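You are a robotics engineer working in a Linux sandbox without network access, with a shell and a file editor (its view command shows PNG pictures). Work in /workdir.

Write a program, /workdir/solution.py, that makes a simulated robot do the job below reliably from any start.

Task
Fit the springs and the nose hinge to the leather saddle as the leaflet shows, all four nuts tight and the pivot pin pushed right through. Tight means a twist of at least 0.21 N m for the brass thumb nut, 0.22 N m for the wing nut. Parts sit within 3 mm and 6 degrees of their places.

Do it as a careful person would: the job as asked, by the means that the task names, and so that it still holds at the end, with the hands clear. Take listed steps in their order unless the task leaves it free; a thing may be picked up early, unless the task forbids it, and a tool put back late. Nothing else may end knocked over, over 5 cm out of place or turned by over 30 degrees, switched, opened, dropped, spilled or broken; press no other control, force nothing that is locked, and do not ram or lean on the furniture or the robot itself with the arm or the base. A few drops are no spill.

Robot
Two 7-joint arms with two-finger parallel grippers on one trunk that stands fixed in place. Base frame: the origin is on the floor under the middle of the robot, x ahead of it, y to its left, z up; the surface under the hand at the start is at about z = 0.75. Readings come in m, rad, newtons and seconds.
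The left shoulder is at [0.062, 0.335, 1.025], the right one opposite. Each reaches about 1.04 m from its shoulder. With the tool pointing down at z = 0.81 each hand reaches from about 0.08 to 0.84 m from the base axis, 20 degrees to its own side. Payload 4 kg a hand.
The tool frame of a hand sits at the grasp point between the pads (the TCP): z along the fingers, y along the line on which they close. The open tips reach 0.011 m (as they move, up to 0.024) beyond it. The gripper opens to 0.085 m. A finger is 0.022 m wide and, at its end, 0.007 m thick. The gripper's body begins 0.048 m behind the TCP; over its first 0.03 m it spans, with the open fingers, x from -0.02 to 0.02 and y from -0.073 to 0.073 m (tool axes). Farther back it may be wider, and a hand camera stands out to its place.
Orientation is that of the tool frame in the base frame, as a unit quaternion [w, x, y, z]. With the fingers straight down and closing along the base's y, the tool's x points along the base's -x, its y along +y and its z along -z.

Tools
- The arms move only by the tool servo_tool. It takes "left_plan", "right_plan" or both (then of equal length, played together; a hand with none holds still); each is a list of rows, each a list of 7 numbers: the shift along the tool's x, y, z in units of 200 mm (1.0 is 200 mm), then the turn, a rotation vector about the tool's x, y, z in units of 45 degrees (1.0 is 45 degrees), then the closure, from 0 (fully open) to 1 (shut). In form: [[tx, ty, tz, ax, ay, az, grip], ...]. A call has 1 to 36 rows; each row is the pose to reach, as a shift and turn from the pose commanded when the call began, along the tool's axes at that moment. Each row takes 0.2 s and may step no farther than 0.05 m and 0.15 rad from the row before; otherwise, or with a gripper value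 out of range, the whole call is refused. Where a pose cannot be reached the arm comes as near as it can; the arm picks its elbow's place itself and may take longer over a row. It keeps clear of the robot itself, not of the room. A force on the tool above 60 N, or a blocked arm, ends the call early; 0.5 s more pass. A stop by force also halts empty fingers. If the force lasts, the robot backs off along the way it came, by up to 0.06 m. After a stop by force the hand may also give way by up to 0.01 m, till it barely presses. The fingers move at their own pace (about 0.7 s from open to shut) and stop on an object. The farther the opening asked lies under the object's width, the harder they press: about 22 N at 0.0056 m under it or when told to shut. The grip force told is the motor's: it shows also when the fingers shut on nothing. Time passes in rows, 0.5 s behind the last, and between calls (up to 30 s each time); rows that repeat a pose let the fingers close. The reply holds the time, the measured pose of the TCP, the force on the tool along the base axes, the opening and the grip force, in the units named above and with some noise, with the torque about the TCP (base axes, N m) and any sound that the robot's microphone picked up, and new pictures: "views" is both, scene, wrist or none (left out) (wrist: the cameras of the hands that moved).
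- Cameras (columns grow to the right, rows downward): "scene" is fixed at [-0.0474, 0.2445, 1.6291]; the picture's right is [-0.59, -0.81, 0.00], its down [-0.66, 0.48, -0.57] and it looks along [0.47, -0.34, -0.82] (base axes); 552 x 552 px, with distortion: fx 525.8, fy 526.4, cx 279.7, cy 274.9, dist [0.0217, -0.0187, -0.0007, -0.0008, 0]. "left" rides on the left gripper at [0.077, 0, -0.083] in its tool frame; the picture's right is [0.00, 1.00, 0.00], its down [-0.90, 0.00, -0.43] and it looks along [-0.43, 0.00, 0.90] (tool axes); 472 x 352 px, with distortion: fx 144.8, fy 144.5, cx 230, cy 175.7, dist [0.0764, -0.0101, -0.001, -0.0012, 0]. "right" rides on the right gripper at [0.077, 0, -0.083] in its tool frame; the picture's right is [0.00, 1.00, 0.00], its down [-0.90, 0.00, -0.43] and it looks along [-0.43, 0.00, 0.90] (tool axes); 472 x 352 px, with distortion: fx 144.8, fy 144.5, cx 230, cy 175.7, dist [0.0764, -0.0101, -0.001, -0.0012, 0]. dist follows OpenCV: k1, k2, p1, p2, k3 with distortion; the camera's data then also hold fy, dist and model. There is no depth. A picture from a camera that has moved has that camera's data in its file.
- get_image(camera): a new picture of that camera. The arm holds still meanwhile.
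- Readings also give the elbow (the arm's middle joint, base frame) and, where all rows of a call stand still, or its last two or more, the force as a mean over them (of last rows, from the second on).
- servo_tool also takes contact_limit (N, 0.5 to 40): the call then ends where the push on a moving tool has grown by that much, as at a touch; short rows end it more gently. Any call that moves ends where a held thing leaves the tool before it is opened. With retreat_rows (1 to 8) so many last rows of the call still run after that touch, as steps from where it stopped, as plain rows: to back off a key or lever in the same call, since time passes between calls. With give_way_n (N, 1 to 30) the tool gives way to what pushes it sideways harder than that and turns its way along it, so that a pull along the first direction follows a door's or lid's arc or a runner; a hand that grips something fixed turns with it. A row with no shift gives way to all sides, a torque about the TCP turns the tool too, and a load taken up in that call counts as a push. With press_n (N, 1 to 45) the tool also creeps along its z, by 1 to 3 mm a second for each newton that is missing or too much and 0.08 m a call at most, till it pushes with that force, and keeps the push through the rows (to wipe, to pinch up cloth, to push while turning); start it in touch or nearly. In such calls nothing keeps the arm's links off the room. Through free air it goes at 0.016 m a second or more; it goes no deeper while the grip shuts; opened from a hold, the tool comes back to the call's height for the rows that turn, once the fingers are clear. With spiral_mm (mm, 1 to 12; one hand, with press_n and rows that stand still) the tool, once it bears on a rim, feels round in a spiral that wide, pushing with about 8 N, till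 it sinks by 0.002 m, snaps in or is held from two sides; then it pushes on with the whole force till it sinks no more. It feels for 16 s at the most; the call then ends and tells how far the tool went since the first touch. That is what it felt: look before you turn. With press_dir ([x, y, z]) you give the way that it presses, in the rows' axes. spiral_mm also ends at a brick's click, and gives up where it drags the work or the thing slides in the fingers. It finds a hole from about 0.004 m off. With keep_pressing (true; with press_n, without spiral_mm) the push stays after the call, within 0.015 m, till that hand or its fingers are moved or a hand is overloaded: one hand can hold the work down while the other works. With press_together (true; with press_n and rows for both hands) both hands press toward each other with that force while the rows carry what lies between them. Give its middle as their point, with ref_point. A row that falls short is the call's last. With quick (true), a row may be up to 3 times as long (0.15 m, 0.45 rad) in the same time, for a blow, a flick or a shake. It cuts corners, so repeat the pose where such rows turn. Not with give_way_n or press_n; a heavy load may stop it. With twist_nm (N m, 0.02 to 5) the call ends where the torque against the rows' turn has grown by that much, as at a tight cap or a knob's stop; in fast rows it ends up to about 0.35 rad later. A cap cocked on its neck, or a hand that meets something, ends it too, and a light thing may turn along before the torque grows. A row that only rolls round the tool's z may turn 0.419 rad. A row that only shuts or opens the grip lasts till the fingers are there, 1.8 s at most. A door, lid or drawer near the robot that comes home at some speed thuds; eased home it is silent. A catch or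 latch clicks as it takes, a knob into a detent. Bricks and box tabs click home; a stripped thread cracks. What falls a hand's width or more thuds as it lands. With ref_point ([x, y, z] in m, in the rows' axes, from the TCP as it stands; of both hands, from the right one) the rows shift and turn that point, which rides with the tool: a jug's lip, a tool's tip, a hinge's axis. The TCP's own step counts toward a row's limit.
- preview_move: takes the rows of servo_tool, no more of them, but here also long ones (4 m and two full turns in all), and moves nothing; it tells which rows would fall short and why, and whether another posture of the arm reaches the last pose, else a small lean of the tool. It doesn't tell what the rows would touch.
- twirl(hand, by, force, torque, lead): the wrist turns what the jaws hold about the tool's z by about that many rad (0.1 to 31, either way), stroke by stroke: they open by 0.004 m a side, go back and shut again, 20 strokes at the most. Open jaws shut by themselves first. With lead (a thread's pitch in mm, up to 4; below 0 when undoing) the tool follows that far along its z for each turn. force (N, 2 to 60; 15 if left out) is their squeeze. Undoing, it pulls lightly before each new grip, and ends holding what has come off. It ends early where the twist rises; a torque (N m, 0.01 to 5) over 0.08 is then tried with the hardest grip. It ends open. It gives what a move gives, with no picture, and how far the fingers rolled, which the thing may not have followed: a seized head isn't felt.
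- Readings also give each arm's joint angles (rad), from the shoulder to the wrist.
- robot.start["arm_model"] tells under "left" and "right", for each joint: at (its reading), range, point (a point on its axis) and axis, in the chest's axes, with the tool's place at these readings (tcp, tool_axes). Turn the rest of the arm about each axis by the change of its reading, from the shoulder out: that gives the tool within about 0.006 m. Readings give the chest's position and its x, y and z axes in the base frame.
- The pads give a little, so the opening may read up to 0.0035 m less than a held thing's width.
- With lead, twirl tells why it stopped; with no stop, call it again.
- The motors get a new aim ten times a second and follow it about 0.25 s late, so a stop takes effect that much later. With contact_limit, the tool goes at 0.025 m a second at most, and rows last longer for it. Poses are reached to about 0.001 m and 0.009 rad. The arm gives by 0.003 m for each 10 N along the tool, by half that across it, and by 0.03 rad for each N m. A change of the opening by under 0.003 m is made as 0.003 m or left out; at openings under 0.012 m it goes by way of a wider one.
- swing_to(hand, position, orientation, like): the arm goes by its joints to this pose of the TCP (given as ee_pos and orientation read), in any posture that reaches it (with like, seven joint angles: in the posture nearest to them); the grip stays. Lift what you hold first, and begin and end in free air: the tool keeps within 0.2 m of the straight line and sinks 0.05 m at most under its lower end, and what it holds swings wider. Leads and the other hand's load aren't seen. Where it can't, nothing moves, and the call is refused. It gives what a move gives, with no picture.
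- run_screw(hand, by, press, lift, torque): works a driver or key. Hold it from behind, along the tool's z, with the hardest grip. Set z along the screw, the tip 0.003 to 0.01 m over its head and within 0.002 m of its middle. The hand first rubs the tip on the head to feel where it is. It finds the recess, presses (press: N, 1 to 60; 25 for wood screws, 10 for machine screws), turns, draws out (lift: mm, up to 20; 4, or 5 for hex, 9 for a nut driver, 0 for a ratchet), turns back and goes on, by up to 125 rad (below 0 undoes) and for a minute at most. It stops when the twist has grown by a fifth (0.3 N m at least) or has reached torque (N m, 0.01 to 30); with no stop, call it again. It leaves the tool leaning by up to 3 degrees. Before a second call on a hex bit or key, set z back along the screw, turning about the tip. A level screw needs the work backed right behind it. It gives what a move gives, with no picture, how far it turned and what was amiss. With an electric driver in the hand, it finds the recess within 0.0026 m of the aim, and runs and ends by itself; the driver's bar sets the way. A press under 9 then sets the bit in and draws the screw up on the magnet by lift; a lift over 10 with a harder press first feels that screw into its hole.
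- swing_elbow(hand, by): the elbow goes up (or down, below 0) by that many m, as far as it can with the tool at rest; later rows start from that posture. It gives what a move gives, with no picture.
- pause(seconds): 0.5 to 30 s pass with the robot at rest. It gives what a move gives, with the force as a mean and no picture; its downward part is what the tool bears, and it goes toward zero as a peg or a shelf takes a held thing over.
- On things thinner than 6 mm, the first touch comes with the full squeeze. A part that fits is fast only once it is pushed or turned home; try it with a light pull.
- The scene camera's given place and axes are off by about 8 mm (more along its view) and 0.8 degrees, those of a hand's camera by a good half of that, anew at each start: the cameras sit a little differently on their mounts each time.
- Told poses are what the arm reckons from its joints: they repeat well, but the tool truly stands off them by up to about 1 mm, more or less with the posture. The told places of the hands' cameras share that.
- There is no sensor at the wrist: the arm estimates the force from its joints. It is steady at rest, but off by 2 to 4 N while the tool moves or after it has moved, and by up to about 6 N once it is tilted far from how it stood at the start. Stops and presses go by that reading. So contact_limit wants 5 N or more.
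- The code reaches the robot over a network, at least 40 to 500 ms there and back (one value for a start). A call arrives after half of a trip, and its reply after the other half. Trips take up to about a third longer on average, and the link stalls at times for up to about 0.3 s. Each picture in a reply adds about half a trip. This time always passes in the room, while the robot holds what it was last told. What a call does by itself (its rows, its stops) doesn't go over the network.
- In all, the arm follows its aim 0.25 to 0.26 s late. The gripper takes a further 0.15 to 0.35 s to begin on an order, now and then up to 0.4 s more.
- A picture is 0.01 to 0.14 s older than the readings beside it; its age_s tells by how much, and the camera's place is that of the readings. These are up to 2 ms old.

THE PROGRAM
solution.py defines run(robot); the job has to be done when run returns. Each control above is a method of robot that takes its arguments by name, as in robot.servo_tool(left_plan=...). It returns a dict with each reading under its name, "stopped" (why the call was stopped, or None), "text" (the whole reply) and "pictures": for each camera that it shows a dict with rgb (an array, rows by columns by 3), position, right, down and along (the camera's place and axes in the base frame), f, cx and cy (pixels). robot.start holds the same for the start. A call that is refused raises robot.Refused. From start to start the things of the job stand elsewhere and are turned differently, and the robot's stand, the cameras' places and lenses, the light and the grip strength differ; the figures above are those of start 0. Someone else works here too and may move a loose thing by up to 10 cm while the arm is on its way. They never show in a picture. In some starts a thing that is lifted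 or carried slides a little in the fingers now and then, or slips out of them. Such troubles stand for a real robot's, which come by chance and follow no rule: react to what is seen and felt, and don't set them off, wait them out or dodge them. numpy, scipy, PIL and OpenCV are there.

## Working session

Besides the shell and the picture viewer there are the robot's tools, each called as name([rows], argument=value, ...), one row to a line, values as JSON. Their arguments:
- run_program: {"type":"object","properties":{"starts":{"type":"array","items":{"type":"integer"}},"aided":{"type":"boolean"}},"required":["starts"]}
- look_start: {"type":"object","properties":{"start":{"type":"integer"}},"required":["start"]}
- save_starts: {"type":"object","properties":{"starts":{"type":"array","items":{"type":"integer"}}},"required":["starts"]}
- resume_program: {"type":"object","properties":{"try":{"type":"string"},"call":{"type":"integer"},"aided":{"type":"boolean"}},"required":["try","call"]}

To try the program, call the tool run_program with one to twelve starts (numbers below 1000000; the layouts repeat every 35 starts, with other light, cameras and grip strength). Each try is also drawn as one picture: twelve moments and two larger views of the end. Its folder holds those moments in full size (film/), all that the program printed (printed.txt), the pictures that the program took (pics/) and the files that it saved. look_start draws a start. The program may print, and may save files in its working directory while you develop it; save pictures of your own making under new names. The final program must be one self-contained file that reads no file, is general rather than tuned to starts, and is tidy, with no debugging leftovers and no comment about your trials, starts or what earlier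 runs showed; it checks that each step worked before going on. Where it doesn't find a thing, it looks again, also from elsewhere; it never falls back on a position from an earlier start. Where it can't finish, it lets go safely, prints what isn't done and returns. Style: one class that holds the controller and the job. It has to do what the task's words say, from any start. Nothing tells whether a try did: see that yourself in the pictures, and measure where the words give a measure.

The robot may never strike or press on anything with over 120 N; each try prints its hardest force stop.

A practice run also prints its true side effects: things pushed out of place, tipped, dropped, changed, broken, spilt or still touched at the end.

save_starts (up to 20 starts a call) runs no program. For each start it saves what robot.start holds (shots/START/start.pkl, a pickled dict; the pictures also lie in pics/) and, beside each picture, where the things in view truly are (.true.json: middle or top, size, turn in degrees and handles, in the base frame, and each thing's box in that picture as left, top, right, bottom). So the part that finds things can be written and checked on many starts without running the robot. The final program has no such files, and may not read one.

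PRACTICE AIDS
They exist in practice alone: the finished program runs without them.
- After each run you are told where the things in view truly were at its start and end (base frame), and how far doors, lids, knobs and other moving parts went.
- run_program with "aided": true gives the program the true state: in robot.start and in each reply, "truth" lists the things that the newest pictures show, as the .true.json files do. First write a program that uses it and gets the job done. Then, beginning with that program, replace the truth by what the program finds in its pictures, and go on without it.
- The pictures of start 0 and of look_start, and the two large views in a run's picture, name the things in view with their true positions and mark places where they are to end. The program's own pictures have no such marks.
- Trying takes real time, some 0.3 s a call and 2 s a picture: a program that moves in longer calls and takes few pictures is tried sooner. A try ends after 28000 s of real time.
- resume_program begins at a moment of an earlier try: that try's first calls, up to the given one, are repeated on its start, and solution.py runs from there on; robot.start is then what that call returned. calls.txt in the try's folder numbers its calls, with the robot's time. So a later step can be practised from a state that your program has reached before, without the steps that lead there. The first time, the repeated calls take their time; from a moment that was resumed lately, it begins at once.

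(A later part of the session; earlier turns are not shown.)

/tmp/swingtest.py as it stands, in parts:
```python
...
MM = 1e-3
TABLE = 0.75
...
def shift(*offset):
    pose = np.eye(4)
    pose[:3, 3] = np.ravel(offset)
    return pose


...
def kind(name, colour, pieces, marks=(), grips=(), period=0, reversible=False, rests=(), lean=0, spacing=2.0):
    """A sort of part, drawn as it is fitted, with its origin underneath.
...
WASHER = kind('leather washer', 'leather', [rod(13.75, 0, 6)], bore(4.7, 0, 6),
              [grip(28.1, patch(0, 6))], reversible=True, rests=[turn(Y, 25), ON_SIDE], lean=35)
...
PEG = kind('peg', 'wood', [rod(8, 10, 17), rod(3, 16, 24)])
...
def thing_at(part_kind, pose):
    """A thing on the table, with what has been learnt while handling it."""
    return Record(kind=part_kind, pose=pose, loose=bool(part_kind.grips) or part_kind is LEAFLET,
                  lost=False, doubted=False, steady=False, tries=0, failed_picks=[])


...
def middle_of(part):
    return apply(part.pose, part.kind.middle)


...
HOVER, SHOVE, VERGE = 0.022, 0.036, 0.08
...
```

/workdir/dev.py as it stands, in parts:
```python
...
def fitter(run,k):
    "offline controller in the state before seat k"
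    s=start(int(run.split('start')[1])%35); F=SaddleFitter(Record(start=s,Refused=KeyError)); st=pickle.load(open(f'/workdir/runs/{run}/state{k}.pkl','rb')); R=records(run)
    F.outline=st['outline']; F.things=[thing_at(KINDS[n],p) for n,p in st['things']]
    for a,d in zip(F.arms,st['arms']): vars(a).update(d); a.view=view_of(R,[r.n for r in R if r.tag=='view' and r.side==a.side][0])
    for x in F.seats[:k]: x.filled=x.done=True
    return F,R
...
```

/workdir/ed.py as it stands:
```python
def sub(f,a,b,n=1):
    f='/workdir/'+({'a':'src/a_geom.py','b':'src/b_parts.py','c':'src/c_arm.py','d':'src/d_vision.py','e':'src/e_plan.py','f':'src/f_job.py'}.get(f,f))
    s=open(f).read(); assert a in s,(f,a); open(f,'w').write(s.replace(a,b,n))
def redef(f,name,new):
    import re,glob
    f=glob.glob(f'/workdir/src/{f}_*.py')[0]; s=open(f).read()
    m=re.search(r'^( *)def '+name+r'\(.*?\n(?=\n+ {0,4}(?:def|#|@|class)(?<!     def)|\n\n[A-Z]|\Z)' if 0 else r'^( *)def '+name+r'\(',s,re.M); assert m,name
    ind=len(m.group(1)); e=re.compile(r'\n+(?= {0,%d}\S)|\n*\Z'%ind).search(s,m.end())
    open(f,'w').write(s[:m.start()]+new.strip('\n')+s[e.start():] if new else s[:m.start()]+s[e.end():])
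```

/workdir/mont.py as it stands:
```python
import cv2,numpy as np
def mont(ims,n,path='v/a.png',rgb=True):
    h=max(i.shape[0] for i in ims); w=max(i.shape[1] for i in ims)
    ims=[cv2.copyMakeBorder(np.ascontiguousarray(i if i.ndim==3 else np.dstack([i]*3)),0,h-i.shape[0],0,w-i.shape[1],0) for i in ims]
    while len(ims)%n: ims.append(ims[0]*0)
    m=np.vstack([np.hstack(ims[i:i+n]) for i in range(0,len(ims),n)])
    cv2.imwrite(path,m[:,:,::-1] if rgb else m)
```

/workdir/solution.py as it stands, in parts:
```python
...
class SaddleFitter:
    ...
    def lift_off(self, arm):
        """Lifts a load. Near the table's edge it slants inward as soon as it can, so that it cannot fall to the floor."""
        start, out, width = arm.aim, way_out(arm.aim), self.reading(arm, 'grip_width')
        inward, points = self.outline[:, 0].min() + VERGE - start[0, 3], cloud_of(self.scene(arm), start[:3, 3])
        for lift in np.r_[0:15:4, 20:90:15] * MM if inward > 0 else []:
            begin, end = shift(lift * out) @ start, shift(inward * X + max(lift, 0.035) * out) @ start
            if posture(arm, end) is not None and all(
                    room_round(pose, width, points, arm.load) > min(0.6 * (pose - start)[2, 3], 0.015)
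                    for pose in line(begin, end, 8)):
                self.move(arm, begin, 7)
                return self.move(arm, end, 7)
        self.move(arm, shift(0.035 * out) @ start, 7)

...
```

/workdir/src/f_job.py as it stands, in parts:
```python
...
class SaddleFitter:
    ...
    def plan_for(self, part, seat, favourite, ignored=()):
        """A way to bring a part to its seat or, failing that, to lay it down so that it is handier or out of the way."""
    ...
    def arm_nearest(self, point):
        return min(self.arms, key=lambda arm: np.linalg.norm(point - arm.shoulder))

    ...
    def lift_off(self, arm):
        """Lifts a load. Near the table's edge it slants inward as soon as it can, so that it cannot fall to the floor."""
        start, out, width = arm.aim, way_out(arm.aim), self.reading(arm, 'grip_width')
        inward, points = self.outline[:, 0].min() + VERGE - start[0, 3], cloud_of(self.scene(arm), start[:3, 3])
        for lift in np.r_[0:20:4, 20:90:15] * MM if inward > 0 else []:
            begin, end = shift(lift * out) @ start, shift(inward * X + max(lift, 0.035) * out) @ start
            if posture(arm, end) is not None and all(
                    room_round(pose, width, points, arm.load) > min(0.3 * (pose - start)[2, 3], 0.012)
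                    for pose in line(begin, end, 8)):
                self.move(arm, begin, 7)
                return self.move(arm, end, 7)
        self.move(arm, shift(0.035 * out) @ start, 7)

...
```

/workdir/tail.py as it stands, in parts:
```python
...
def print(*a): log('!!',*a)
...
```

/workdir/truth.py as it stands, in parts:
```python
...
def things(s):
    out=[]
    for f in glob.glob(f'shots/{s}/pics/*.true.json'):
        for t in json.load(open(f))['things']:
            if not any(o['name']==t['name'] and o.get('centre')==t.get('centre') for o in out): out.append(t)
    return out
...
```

run_program(starts=[230,265,300,335,259,294], aided=true)

```text
start 230: the program ran to its end; ended at 197 s after 86 calls; force stops 0; side effects: none; picture: runs/067_start230/film.png
truly, at the start (base frame, m): coil spring middle [0.698, 0.088, 0.794], turned 54.0 degrees; spring cup middle [0.525, 0.32, 0.757], turned -7.0 degrees; thick leather washer middle [0.54, 0.17, 0.77], turned -90.0 degrees; coil spring middle [0.68, 0.194, 0.794], turned 53.0 degrees; spring cup middle [0.798, 0.022, 0.757], turned -101.0 degrees; thick leather washer middle [0.54, 0.105, 0.77], turned -90.0 degrees; spring cross bar middle [0.673, -0.551, 0.776], turned -148.0 degrees; thick leather washer middle [0.475, 0.17, 0.77], turned -90.0 degrees; hinge spacer middle [0.746, 0.159, 0.755], turned 1.0 degrees; thick leather washer middle [0.475, 0.105, 0.77], turned -90.0 degrees; hinge spacer middle [0.444, 0.041, 0.755], turned 138.0 degrees; nose hinge middle [0.509, -0.473, 0.782], turned -85.0 degrees; pivot block middle [0.544, -0.523, 0.787], turned 137.0 degrees; pivot pin middle [0.639, -0.408, 0.78], turned -85.0 degrees; brass thumb nut middle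 [0.675, 0.247, 0.767], turned -90.0 degrees; brass thumb nut middle [0.607, 0.247, 0.767], turned -90.0 degrees
truly, at the end (base frame, m): coil spring middle [0.698, 0.088, 0.794], turned 54.0 degrees; spring cup middle [0.525, 0.32, 0.757], turned -7.0 degrees; thick leather washer middle [0.54, 0.17, 0.77], turned -90.0 degrees; coil spring middle [0.68, 0.194, 0.794], turned 53.0 degrees; spring cup middle [0.798, 0.022, 0.757], turned -101.0 degrees; thick leather washer middle [0.54, 0.105, 0.77], turned -90.0 degrees; spring cross bar middle [0.673, -0.551, 0.776], turned -148.0 degrees; thick leather washer middle [0.475, 0.17, 0.77], turned -90.0 degrees; hinge spacer middle [0.746, 0.159, 0.755], turned 1.0 degrees; thick leather washer middle [0.475, 0.105, 0.77], turned -90.0 degrees; nose hinge middle [0.509, -0.473, 0.782], turned -85.0 degrees; pivot block middle [0.544, -0.523, 0.787], turned 137.0 degrees; pivot pin middle [0.638, -0.408, 0.78], turned -86.0 degrees; brass thumb nut middle [0.675, 0.247, 0.767], turned -90.0 degrees; brass thumb nut middle [0.607, 0.247, 0.767], turned -90.0 degrees; wing nut middle [0.445, -0.292, 0.761], turned 31.0 degrees

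start 265: the program ran to its end; ended at 195 s after 77 calls; force stops 0; side effects: none; picture: runs/067_start265/film.png
truly, at the start (base frame, m): coil spring middle [0.698, 0.088, 0.794], turned 54.0 degrees; spring cup middle [0.525, 0.32, 0.757], turned -7.0 degrees; thick leather washer middle [0.54, 0.17, 0.77], turned -90.0 degrees; coil spring middle [0.68, 0.194, 0.794], turned 53.0 degrees; spring cup middle [0.798, 0.022, 0.757], turned -101.0 degrees; thick leather washer middle [0.54, 0.105, 0.77], turned -90.0 degrees; spring cross bar middle [0.673, -0.551, 0.776], turned -148.0 degrees; thick leather washer middle [0.475, 0.17, 0.77], turned -90.0 degrees; hinge spacer middle [0.746, 0.159, 0.755], turned 1.0 degrees; thick leather washer middle [0.475, 0.105, 0.77], turned -90.0 degrees; hinge spacer middle [0.444, 0.041, 0.755], turned 138.0 degrees; nose hinge middle [0.509, -0.473, 0.782], turned -85.0 degrees; pivot block middle [0.544, -0.523, 0.787], turned 137.0 degrees; pivot pin middle [0.639, -0.408, 0.78], turned -85.0 degrees; brass thumb nut middle [0.675, 0.247, 0.767], turned -90.0 degrees; brass thumb nut middle [0.607, 0.247, 0.767], turned -90.0 degrees
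truly, at the end (base frame, m): coil spring middle [0.698, 0.088, 0.794], turned 54.0 degrees; spring cup middle [0.525, 0.32, 0.757], turned -7.0 degrees; thick leather washer middle [0.54, 0.17, 0.77], turned -90.0 degrees; coil spring middle [0.68, 0.194, 0.794], turned 53.0 degrees; spring cup middle [0.798, 0.022, 0.757], turned -101.0 degrees; thick leather washer middle [0.54, 0.105, 0.77], turned -90.0 degrees; spring cross bar middle [0.673, -0.551, 0.776], turned -148.0 degrees; thick leather washer middle [0.475, 0.17, 0.77], turned -90.0 degrees; hinge spacer middle [0.746, 0.159, 0.755], turned 1.0 degrees; thick leather washer middle [0.475, 0.105, 0.77], turned -90.0 degrees; hinge spacer middle [0.444, 0.041, 0.755], turned 138.0 degrees; nose hinge middle [0.509, -0.473, 0.782], turned -85.0 degrees; pivot block middle [0.544, -0.523, 0.787], turned 137.0 degrees; pivot pin middle [0.639, -0.408, 0.78], turned -85.0 degrees; brass thumb nut middle [0.675, 0.247, 0.767], turned -90.0 degrees; brass thumb nut middle [0.607, 0.247, 0.767], turned -90.0 degrees

start 300: the program ran to its end; ended at 244 s after 94 calls; force stops 0; side effects: none; picture: runs/067_start300/film.png
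truly, at the start (base frame, m): coil spring middle [0.698, 0.088, 0.794], turned 54.0 degrees; spring cup middle [0.525, 0.32, 0.757], turned -7.0 degrees; thick leather washer middle [0.54, 0.17, 0.77], turned -90.0 degrees; coil spring middle [0.68, 0.194, 0.794], turned 53.0 degrees; spring cup middle [0.798, 0.022, 0.757], turned -101.0 degrees; thick leather washer middle [0.54, 0.105, 0.77], turned -90.0 degrees; spring cross bar middle [0.673, -0.551, 0.776], turned -148.0 degrees; thick leather washer middle [0.475, 0.17, 0.77], turned -90.0 degrees; hinge spacer middle [0.746, 0.159, 0.755], turned 1.0 degrees; thick leather washer middle [0.475, 0.105, 0.77], turned -90.0 degrees; hinge spacer middle [0.444, 0.041, 0.755], turned 138.0 degrees; nose hinge middle [0.509, -0.473, 0.782], turned -85.0 degrees; pivot block middle [0.544, -0.523, 0.787], turned 137.0 degrees; pivot pin middle [0.639, -0.408, 0.78], turned -85.0 degrees; brass thumb nut middle [0.675, 0.247, 0.767], turned -90.0 degrees; brass thumb nut middle [0.607, 0.247, 0.767], turned -90.0 degrees
truly, at the end (base frame, m): spring cross bar middle [0.673, -0.551, 0.776], turned -148.0 degrees; hinge spacer middle [0.746, 0.159, 0.755], turned 1.0 degrees; nose hinge middle [0.509, -0.473, 0.782], turned -85.0 degrees; pivot block middle [0.544, -0.523, 0.787], turned 137.0 degrees; pivot pin middle [0.639, -0.408, 0.78], turned -85.0 degrees; brass thumb nut middle [0.675, 0.247, 0.767], turned -90.0 degrees; wing nut middle [0.443, -0.292, 0.761], turned 30.0 degrees; wing nut middle [0.502, -0.394, 0.771], turned -85.0 degrees; rib board middle [0.543, -0.46, 0.765], turned -85.0 degrees; leather saddle middle [0.583, -0.12, 0.824], turned -90.0 degrees

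start 335: the program ran to its end; ended at 187 s after 77 calls; force stops 0; side effects: none; picture: runs/067_start335/film.png
truly, at the start (base frame, m): coil spring middle [0.698, 0.088, 0.794], turned 54.0 degrees; spring cup middle [0.525, 0.32, 0.757], turned -7.0 degrees; thick leather washer middle [0.54, 0.17, 0.77], turned -90.0 degrees; coil spring middle [0.68, 0.194, 0.794], turned 53.0 degrees; spring cup middle [0.798, 0.022, 0.757], turned -101.0 degrees; thick leather washer middle [0.54, 0.105, 0.77], turned -90.0 degrees; spring cross bar middle [0.673, -0.551, 0.776], turned -148.0 degrees; thick leather washer middle [0.475, 0.17, 0.77], turned -90.0 degrees; hinge spacer middle [0.746, 0.159, 0.755], turned 1.0 degrees; thick leather washer middle [0.475, 0.105, 0.77], turned -90.0 degrees; hinge spacer middle [0.444, 0.041, 0.755], turned 138.0 degrees; nose hinge middle [0.509, -0.473, 0.782], turned -85.0 degrees; pivot block middle [0.544, -0.523, 0.787], turned 137.0 degrees; pivot pin middle [0.639, -0.408, 0.78], turned -85.0 degrees; brass thumb nut middle [0.675, 0.247, 0.767], turned -90.0 degrees; brass thumb nut middle [0.607, 0.247, 0.767], turned -90.0 degrees
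truly, at the end (base frame, m): coil spring middle [0.698, 0.088, 0.794], turned 54.0 degrees; spring cup middle [0.525, 0.32, 0.757], turned -7.0 degrees; thick leather washer middle [0.54, 0.17, 0.77], turned -90.0 degrees; coil spring middle [0.68, 0.194, 0.794], turned 53.0 degrees; spring cup middle [0.798, 0.022, 0.757], turned -101.0 degrees; thick leather washer middle [0.54, 0.105, 0.77], turned -90.0 degrees; spring cross bar middle [0.673, -0.551, 0.776], turned -148.0 degrees; thick leather washer middle [0.475, 0.17, 0.77], turned -90.0 degrees; hinge spacer middle [0.746, 0.159, 0.755], turned 1.0 degrees; thick leather washer middle [0.475, 0.105, 0.77], turned -90.0 degrees; hinge spacer middle [0.444, 0.041, 0.755], turned 138.0 degrees; nose hinge middle [0.509, -0.473, 0.782], turned -85.0 degrees; pivot block middle [0.544, -0.523, 0.787], turned 137.0 degrees; pivot pin middle [0.639, -0.408, 0.78], turned -85.0 degrees; brass thumb nut middle [0.675, 0.247, 0.767], turned -90.0 degrees; brass thumb nut middle [0.607, 0.247, 0.767], turned -90.0 degrees

start 259: the program ran to its end; ended at 388 s after 158 calls; force stops 0; side effects: none; picture: runs/067_start259/film.png
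truly, at the start (base frame, m): coil spring middle [0.709, 0.121, 0.784], turned 161.0 degrees; spring cup middle [0.476, 0.331, 0.757], turned 106.0 degrees; thick leather washer middle [0.49, 0.17, 0.77], turned -90.0 degrees; coil spring middle [0.652, 0.181, 0.794], turned 5.0 degrees; spring cup middle [0.367, 0.218, 0.758], turned 178.0 degrees; thick leather washer middle [0.49, 0.105, 0.77], turned -90.0 degrees; spring cross bar middle [0.63, -0.539, 0.776], turned -78.0 degrees; thick leather washer middle [0.425, 0.17, 0.77], turned -90.0 degrees; hinge spacer middle [0.355, 0.145, 0.755], turned -153.0 degrees; thick leather washer middle [0.425, 0.105, 0.77], turned -90.0 degrees; hinge spacer middle [0.593, 0.342, 0.755], turned 54.0 degrees; nose hinge middle [0.49, -0.432, 0.782], turned -92.0 degrees; pivot block middle [0.84, -0.338, 0.777], turned 131.0 degrees; pivot pin middle [0.626, -0.382, 0.78], turned -92.0 degrees; brass thumb nut middle [0.625, 0.247, 0.767], turned -90.0 degrees; brass thumb nut middle [0.557, 0.247, 0.767], turned -90.0 degrees
truly, at the end (base frame, m): coil spring middle [0.598, 0.105, 0.794], turned 167.0 degrees; spring cup middle [0.476, 0.331, 0.757], turned 106.0 degrees; coil spring middle [0.652, 0.181, 0.794], turned 5.0 degrees; spring cup middle [0.367, 0.218, 0.758], turned 178.0 degrees; spring cross bar middle [0.63, -0.539, 0.776], turned -78.0 degrees; hinge spacer middle [0.355, 0.145, 0.755], turned -153.0 degrees; hinge spacer middle [0.593, 0.342, 0.755], turned 54.0 degrees; nose hinge middle [0.49, -0.432, 0.782], turned -92.0 degrees; pivot block middle [0.84, -0.338, 0.777], turned 131.0 degrees; pivot pin middle [0.626, -0.382, 0.78], turned -92.0 degrees; brass thumb nut middle [0.625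, 0.247, 0.767], turned -90.0 degrees; brass thumb nut middle [0.557, 0.247, 0.767], turned -90.0 degrees; wing nut middle [0.727, -0.439, 0.761], turned 146.0 degrees; wing nut middle [0.42, -0.24, 0.761], turned -118.0 degrees; peg board middle [0.525, 0.175, 0.76], turned -90.0 degrees; leather saddle middle [0.533, -0.12, 0.824], turned -90.0 degrees

start 294: the program ran to its end; ended at 357 s after 169 calls; force stops 0; side effects: none; picture: runs/067_start294/film.png
truly, at the start (base frame, m): coil spring middle [0.709, 0.121, 0.784], turned 161.0 degrees; spring cup middle [0.476, 0.331, 0.757], turned 106.0 degrees; thick leather washer middle [0.49, 0.17, 0.77], turned -90.0 degrees; coil spring middle [0.652, 0.181, 0.794], turned 5.0 degrees; spring cup middle [0.367, 0.218, 0.758], turned 178.0 degrees; thick leather washer middle [0.49, 0.105, 0.77], turned -90.0 degrees; spring cross bar middle [0.63, -0.539, 0.776], turned -78.0 degrees; thick leather washer middle [0.425, 0.17, 0.77], turned -90.0 degrees; hinge spacer middle [0.355, 0.145, 0.755], turned -153.0 degrees; thick leather washer middle [0.425, 0.105, 0.77], turned -90.0 degrees; hinge spacer middle [0.593, 0.342, 0.755], turned 54.0 degrees; nose hinge middle [0.49, -0.432, 0.782], turned -92.0 degrees; pivot block middle [0.84, -0.338, 0.777], turned 131.0 degrees; pivot pin middle [0.626, -0.382, 0.78], turned -92.0 degrees; brass thumb nut middle [0.625, 0.247, 0.767], turned -90.0 degrees; brass thumb nut middle [0.557, 0.247, 0.767], turned -90.0 degrees
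truly, at the end (base frame, m): coil spring middle [0.608, 0.103, 0.794], turned 168.0 degrees; spring cup middle [0.476, 0.331, 0.757], turned 106.0 degrees; thick leather washer middle [0.49, 0.17, 0.77], turned -90.0 degrees; coil spring middle [0.652, 0.181, 0.794], turned 5.0 degrees; spring cup middle [0.367, 0.218, 0.758], turned 178.0 degrees; spring cross bar middle [0.63, -0.539, 0.776], turned -78.0 degrees; hinge spacer middle [0.355, 0.145, 0.755], turned -153.0 degrees; hinge spacer middle [0.593, 0.342, 0.755], turned 54.0 degrees; nose hinge middle [0.49, -0.432, 0.782], turned -92.0 degrees; pivot block middle [0.84, -0.338, 0.777], turned 131.0 degrees; pivot pin middle [0.626, -0.382, 0.78], turned -92.0 degrees; brass thumb nut middle [0.625, 0.247, 0.767], turned -90.0 degrees; brass thumb nut middle [0.557, 0.247, 0.767], turned -90.0 degrees; wing nut middle [0.449, -0.342, 0.771], turned -5.0 degrees; wing nut middle [0.414, -0.241, 0.761], turned -123.0 degrees; peg board middle [0.525, 0.175, 0.76], turned -90.0 degrees
```

```bash
cd /workdir && for d in runs/067_*; do echo == $d; grep -v "inhand\|saddle\|Not done\|refused" $d/log.txt | cut -c1-150 | sed 's/  */ /g'; done
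```

```text
== runs/067_start230
44 84 survey 22 [array([ 656. , -119.9]), array([ 653.6, -118.7])] real 391
44 84 PREP wing nut 1
53 126 pinpoint wing nut 0.38 [ 372.7 -392.9 758.3] tilt 90 roll 0 pic 17
64 148 pinpoint wing nut 0.51 [ 375.1 -393.7 758.3] tilt 90 roll -0 pic 20
64 148 plan wing nut left down [ 445.1 -291.9 750. ] 0 tilt 40/50 cost 121 spare 7 fall 0 w38
69 164 push take short -0.1 calls 1 [3.1 2. 0. ]
72 171 lift w38.8 [ 0. 35.] [70. 35.]
72 171 held 38.8 21.1
83 193 push put_down short 10.0 calls 2 [3.9 3.2 0.5]
85 196 !! Giving up: dev stop.
86 197 END real 506
== runs/067_start259
44 100 survey 22 [array([ 605. , -121.7]), array([ 605.6, -119.2])] real 321
44 100 PREP wing nut 1
53 144 pinpoint wing nut 0.52 [ 483.8 -314.7 768.3] tilt 90 roll 0 pic 17
53 144 plan wing nut right down [ 418.8 -239.5 753.8] 27 tilt 0/63 cost 43 spare 14 fall 0 w38
58 157 push take short 0.2 calls 1 [-0.3 -0.3 0. ]
60 161 held 38.4 28.6
68 185 push put_down short 8.4 calls 2 [-2.5 -0.3 1.1]
70 188 PREP wing nut 2
80 207 pinpoint wing nut 0.52 [ 421.2 -239.8 760.5] tilt 0 roll 0 pic 22
80 207 PREP wing nut 1
89 223 pinpoint wing nut 0.57 [ 341.8 -375.1 758.3] tilt 90 roll 0 err[ 0.8 -0.1 0.3] truetilt 90 pic 25
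89 223 plan wing nut right down [ 733.8 -434.5 753.8] 27 tilt 0/63 cost 47 spare 14 fall 0 w38
94 238 push take short 0.3 calls 1 [-0.5 0.3 -0.3]
97 244 lift w38.8 [ 0. 20.] [62. 35.]
97 244 held 38.8 28.9
104 269 push put_down short 8.5 calls 2 [1.2 0.2 0.2]
106 272 PREP wing nut 2
119 291 pinpoint wing nut 0.51 [ 727.6 -438.3 760.5] tilt 0 roll -0 pic 30
119 291 PREP spring 1
129 314 pinpoint spring 0.41 [709.4 119.1 783.8] tilt 57 roll -4 err[ 0.4 -1.9 -0.2] truetilt 56 pic 33
129 314 plan spring left down [598.8 105.5 761.7] 6 tilt 3/54 cost 5 spare 14 fall 0 w38
136 337 push take short -0.3 calls 1 [ 0.7 -1.7 -0.4]
138 342 held 36.7 28.6
155 383 push put_down short 9.3 calls 2 [-1.2 -0.1 -1.9]
157 386 !! Giving up: dev stop.
158 388 END real 613
== runs/067_start265
44 96 survey 22 [array([ 654.9, -120.2]), array([ 656.5, -118.4])] real 233
44 96 PREP wing nut 1
55 146 pinpoint wing nut 0.55 [ 374.1 -394. 758.3] tilt 90 roll -0 err[0.1 0. 0.3] truetilt 90 pic 17
55 146 plan wing nut left down [ 445.7 -292.4 751.4] 10 tilt 30/50 cost 102 spare 7 fall 0 w38
60 160 push take short 0.1 calls 1 [0.3 1.6 0.3]
63 166 lift w38.5 [ 0. 35.] [71. 35.]
63 166 held 38.5 38.2
74 191 push put_down short 7.1 calls 2 [0.8 0.7 2.5]
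76 194 !! Giving up: dev stop.
77 195 END real 327
== runs/067_start294
44 88 survey 22 [array([ 604.3, -118.5]), array([ 603.7, -121.1])] real 566
44 88 PREP wing nut 1
53 129 pinpoint wing nut 0.55 [ 482. -316.1 768.3] tilt 90 roll 0 pic 17
53 129 plan wing nut right down [ 416.9 -240.7 753.8] 27 tilt 0/63 cost 43 spare 14 fall 0 w38
58 141 push take short 0.6 calls 1 [-0.6 -0.6 0.3]
60 144 held 38.7 33.0
68 166 push put_down short 8.6 calls 2 [-1.2 2.3 0. ]
70 169 PREP wing nut 2
80 184 pinpoint wing nut 0.47 [ 413.4 -241.6 760.5] tilt 0 roll 0 pic 22
80 184 PREP wing nut 1
89 197 pinpoint wing nut 0.52 [ 340. -376.3 758.3] tilt 90 roll -0 pic 25
89 197 plan wing nut right down [ 446.9 -345.7 763.8] 27 tilt 0/63 cost 44 spare 14 fall 0 w38
94 210 push take short 0.2 calls 1 [ 1. -0.4 0.6]
97 215 lift w38.5 [ 0. 20.] [62. 35.]
97 215 held 38.5 36.1
106 234 push put_down short 8.6 calls 2 [0. 1.2 2.8]
108 237 PREP wing nut 2
121 259 pinpoint wing nut 0.47 [ 447.4 -343.2 770.5] tilt 0 roll 0 pic 30
121 259 PREP thumb nut 1
131 278 pinpoint thumb nut 0.49 [624.8 247.5 767.3] tilt 0 roll 0 err[-0.2 0.5 0.3] truetilt 0 pic 33
131 278 PREP spring 1
140 289 pinpoint spring 0.39 [707.8 121.1 783.8] tilt 57 roll -49 err[-1.2 0.1 -0.2] truetilt 56 pic 36
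140 289 plan spring left down [611.9 104.3 761.7] 6 tilt 3/54 cost 11 spare 14 fall 0 w38
147 312 push take short -0.7 calls 1 [-0.8 -1.5 0.9]
149 315 held 36.7 36.7
166 353 push put_down short 8.5 calls 2 [-0.1 1.6 -0.2]
168 356 !! Giving up: dev stop.
169 357 END real 826
== runs/067_start300
44 107 survey 22 [array([ 654.5, -118.5]), array([ 655.1, -121.3])] real 492
44 107 PREP wing nut 1
55 158 pinpoint wing nut 0.54 [ 373.8 -393.3 758.8] tilt 90 roll -1 pic 17
55 158 plan wing nut left down [ 444. -294.7 752.8] 20 tilt 20/50 cost 101 spare 7 fall 0 w38
60 175 push take short -0.4 calls 1 [0.9 0.4 0.6]
63 182 lift w38.9 [ 0. 20.] [71. 35.]
63 182 held 38.9 39.7
76 209 push put_down short 9.5 calls 2 [0.3 1. 0.4]
78 212 PREP wing nut 2
93 240 pinpoint wing nut 0.41 [ 443. -293.5 760.5] tilt 0 roll 0 pic 22
93 240 !! Giving up: dev stop.
94 244 END real 617
== runs/067_start335
44 88 survey 22 [array([ 655.3, -120.2]), array([ 654.7, -119.6])] real 151
44 88 PREP wing nut 1
55 135 pinpoint wing nut 0.61 [ 374.3 -394.2 758.3] tilt 90 roll -0 pic 17
55 135 plan wing nut left down [ 443.8 -292.9 750. ] 0 tilt 40/50 cost 121 spare 7 fall 0 w38
60 153 push take short -0.3 calls 1 [-0.3 0.2 2.2]
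63 160 lift w38.9 [ 0. 35.] [70. 35.]
63 160 held 38.9 21.7
74 183 push put_down short 7.6 calls 2 [-0.6 -2.6 2.6]
76 186 !! Giving up: dev stop.
77 187 END real 224
```

```bash
cd /workdir && cat > e1.py <<'E'
from ed import *
sub('f','min(0.6 * (pose - start)[2, 3], 0.015)','min(0.3 * (pose - start)[2, 3], 0.012)')
sub('f','np.r_[0:15:4, 20:90:15] * MM','np.r_[0:20:4, 20:90:15] * MM')
E
python e1.py
cat > /tmp/r8.py <<'E'
exec(open('/workdir/dev.py').read())
for run in ('067_start230','067_start265','067_start259','060_start226','060_start238','060_start243','060_start234'):
    F,R=fitter(run,0); out=[]
    for t in list(F.things):
        if t.kind.grips and middle_of(t)[0]<F.outline[:,0].min()+VERGE:
            seat=next(s for s in F.seats if s.kind is t.kind)
            p=F.plan_for(t,seat,F.arm_nearest(middle_of(t)))
            if not p: out.append(t.kind.name+' none'); continue
            a=p.arm; a.aim=p.pick; a.load=p; M=[]; F.readings=dict(F.readings); F.readings[a.side+'_grip_width']=p.hold.width
            if t.kind is WASHER: F.things.append(thing_at(PEG, shift(*middle_of(t)[:2], TABLE)))
            F.move=lambda arm,q,st: M.append(((q-p.pick)[[0,2],3]*1e3).round().astype(int).tolist())
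            F.lift_off(a); a.load=None; out.append(f'{t.kind.name} {M}')
    print(run,out,flush=True)
E
timeout 550 python /tmp/r8.py
```

```text
067_start230 ['wing nut [[0, 8], [67, 35]]']Traceback (most recent call last):
  File "/tmp/r8.py", line 3, in <module>
    F,R=fitter(run,0); out=[]
        ~~~~~~^^^^^^^
  File "<string>", line 64, in fitter
  File "/workdir/src/f_job.py", line 17, in __init__
    self.seats, self.things, self.decoys, self.outline = leaflet_steps(), [], [], None
                                                         ~~~~~~~~~~~~~^^
  File "/workdir/src/b_parts.py", line 143, in leaflet_steps
    return [*on_nose(WASHER, 46.3), *on_nose(SPACER, 52.3),
             ~~~~~~~^^^^^^^^^^^^^^
  File "/workdir/src/b_parts.py", line 136, in on_nose
    return [seat(part_kind, f'on the {which} nose stud', stud, height, NOSE_STUD_TOP - height, hold_for, **extra)
            ~~~~^^^^^^^^^^^^^^^^^^^^^^^^^^^^^^^^^^^^^^^^^^^^^^^^^^^^^^^^^^^^^^^^^^^^^^^^^^^^^^^^^^^^^^^^^^^^^^^^^
TypeError: 'types.SimpleNamespace' object is not callable
```

```bash
cd /workdir && cat build.sh && wc -l src/*.py && awk 'length>128{print FILENAME": "FNR}' src/*.py; cat /tmp/r8.py
```

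```text
#!/bin/bash
# ./build.sh -> final; ./build.sh dev [STOP]; ./build.sh dev STOP RUN SEAT -> resume state
cd /workdir; cat src/*.py > solution.py
[ "$1" = dev ] || exit 0
cat tail.py >> solution.py; echo "STOP=${2:-99}" >> solution.py
if [ -n "$3" ]; then echo "STATE='$(base64 -w0 runs/$3/state$4.pkl)'" >> solution.py
python3 -c "
import pickle; s=pickle.load(open('runs/$3/state$4.pkl','rb')); print('calls',s['calls'],'clock',s['clock'])
print([l for l in open('runs/$3/calls.txt') if str(s['clock']) in l][:4])"
else echo "STATE=None" >> solution.py; fi
   206 src/a_geom.py
   150 src/b_parts.py
   175 src/c_arm.py
   519 src/d_vision.py
   311 src/e_plan.py
   749 src/f_job.py
  2110 total
exec(open('/workdir/dev.py').read())
for run in ('067_start230','067_start265','067_start259','060_start226','060_start238','060_start243','060_start234'):
    F,R=fitter(run,0); out=[]
    for t in list(F.things):
        if t.kind.grips and middle_of(t)[0]<F.outline[:,0].min()+VERGE:
            seat=next(s for s in F.seats if s.kind is t.kind)
            p=F.plan_for(t,seat,F.arm_nearest(middle_of(t)))
            if not p: out.append(t.kind.name+' none'); continue
            a=p.arm; a.aim=p.pick; a.load=p; M=[]; F.readings=dict(F.readings); F.readings[a.side+'_grip_width']=p.hold.width
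            if t.kind is WASHER: F.things.append(thing_at(PEG, shift(*middle_of(t)[:2], TABLE)))
            F.move=lambda arm,q,st: M.append(((q-p.pick)[[0,2],3]*1e3).round().astype(int).tolist())
            F.lift_off(a); a.load=None; out.append(f'{t.kind.name} {M}')
    print(run,out,flush=True)
```

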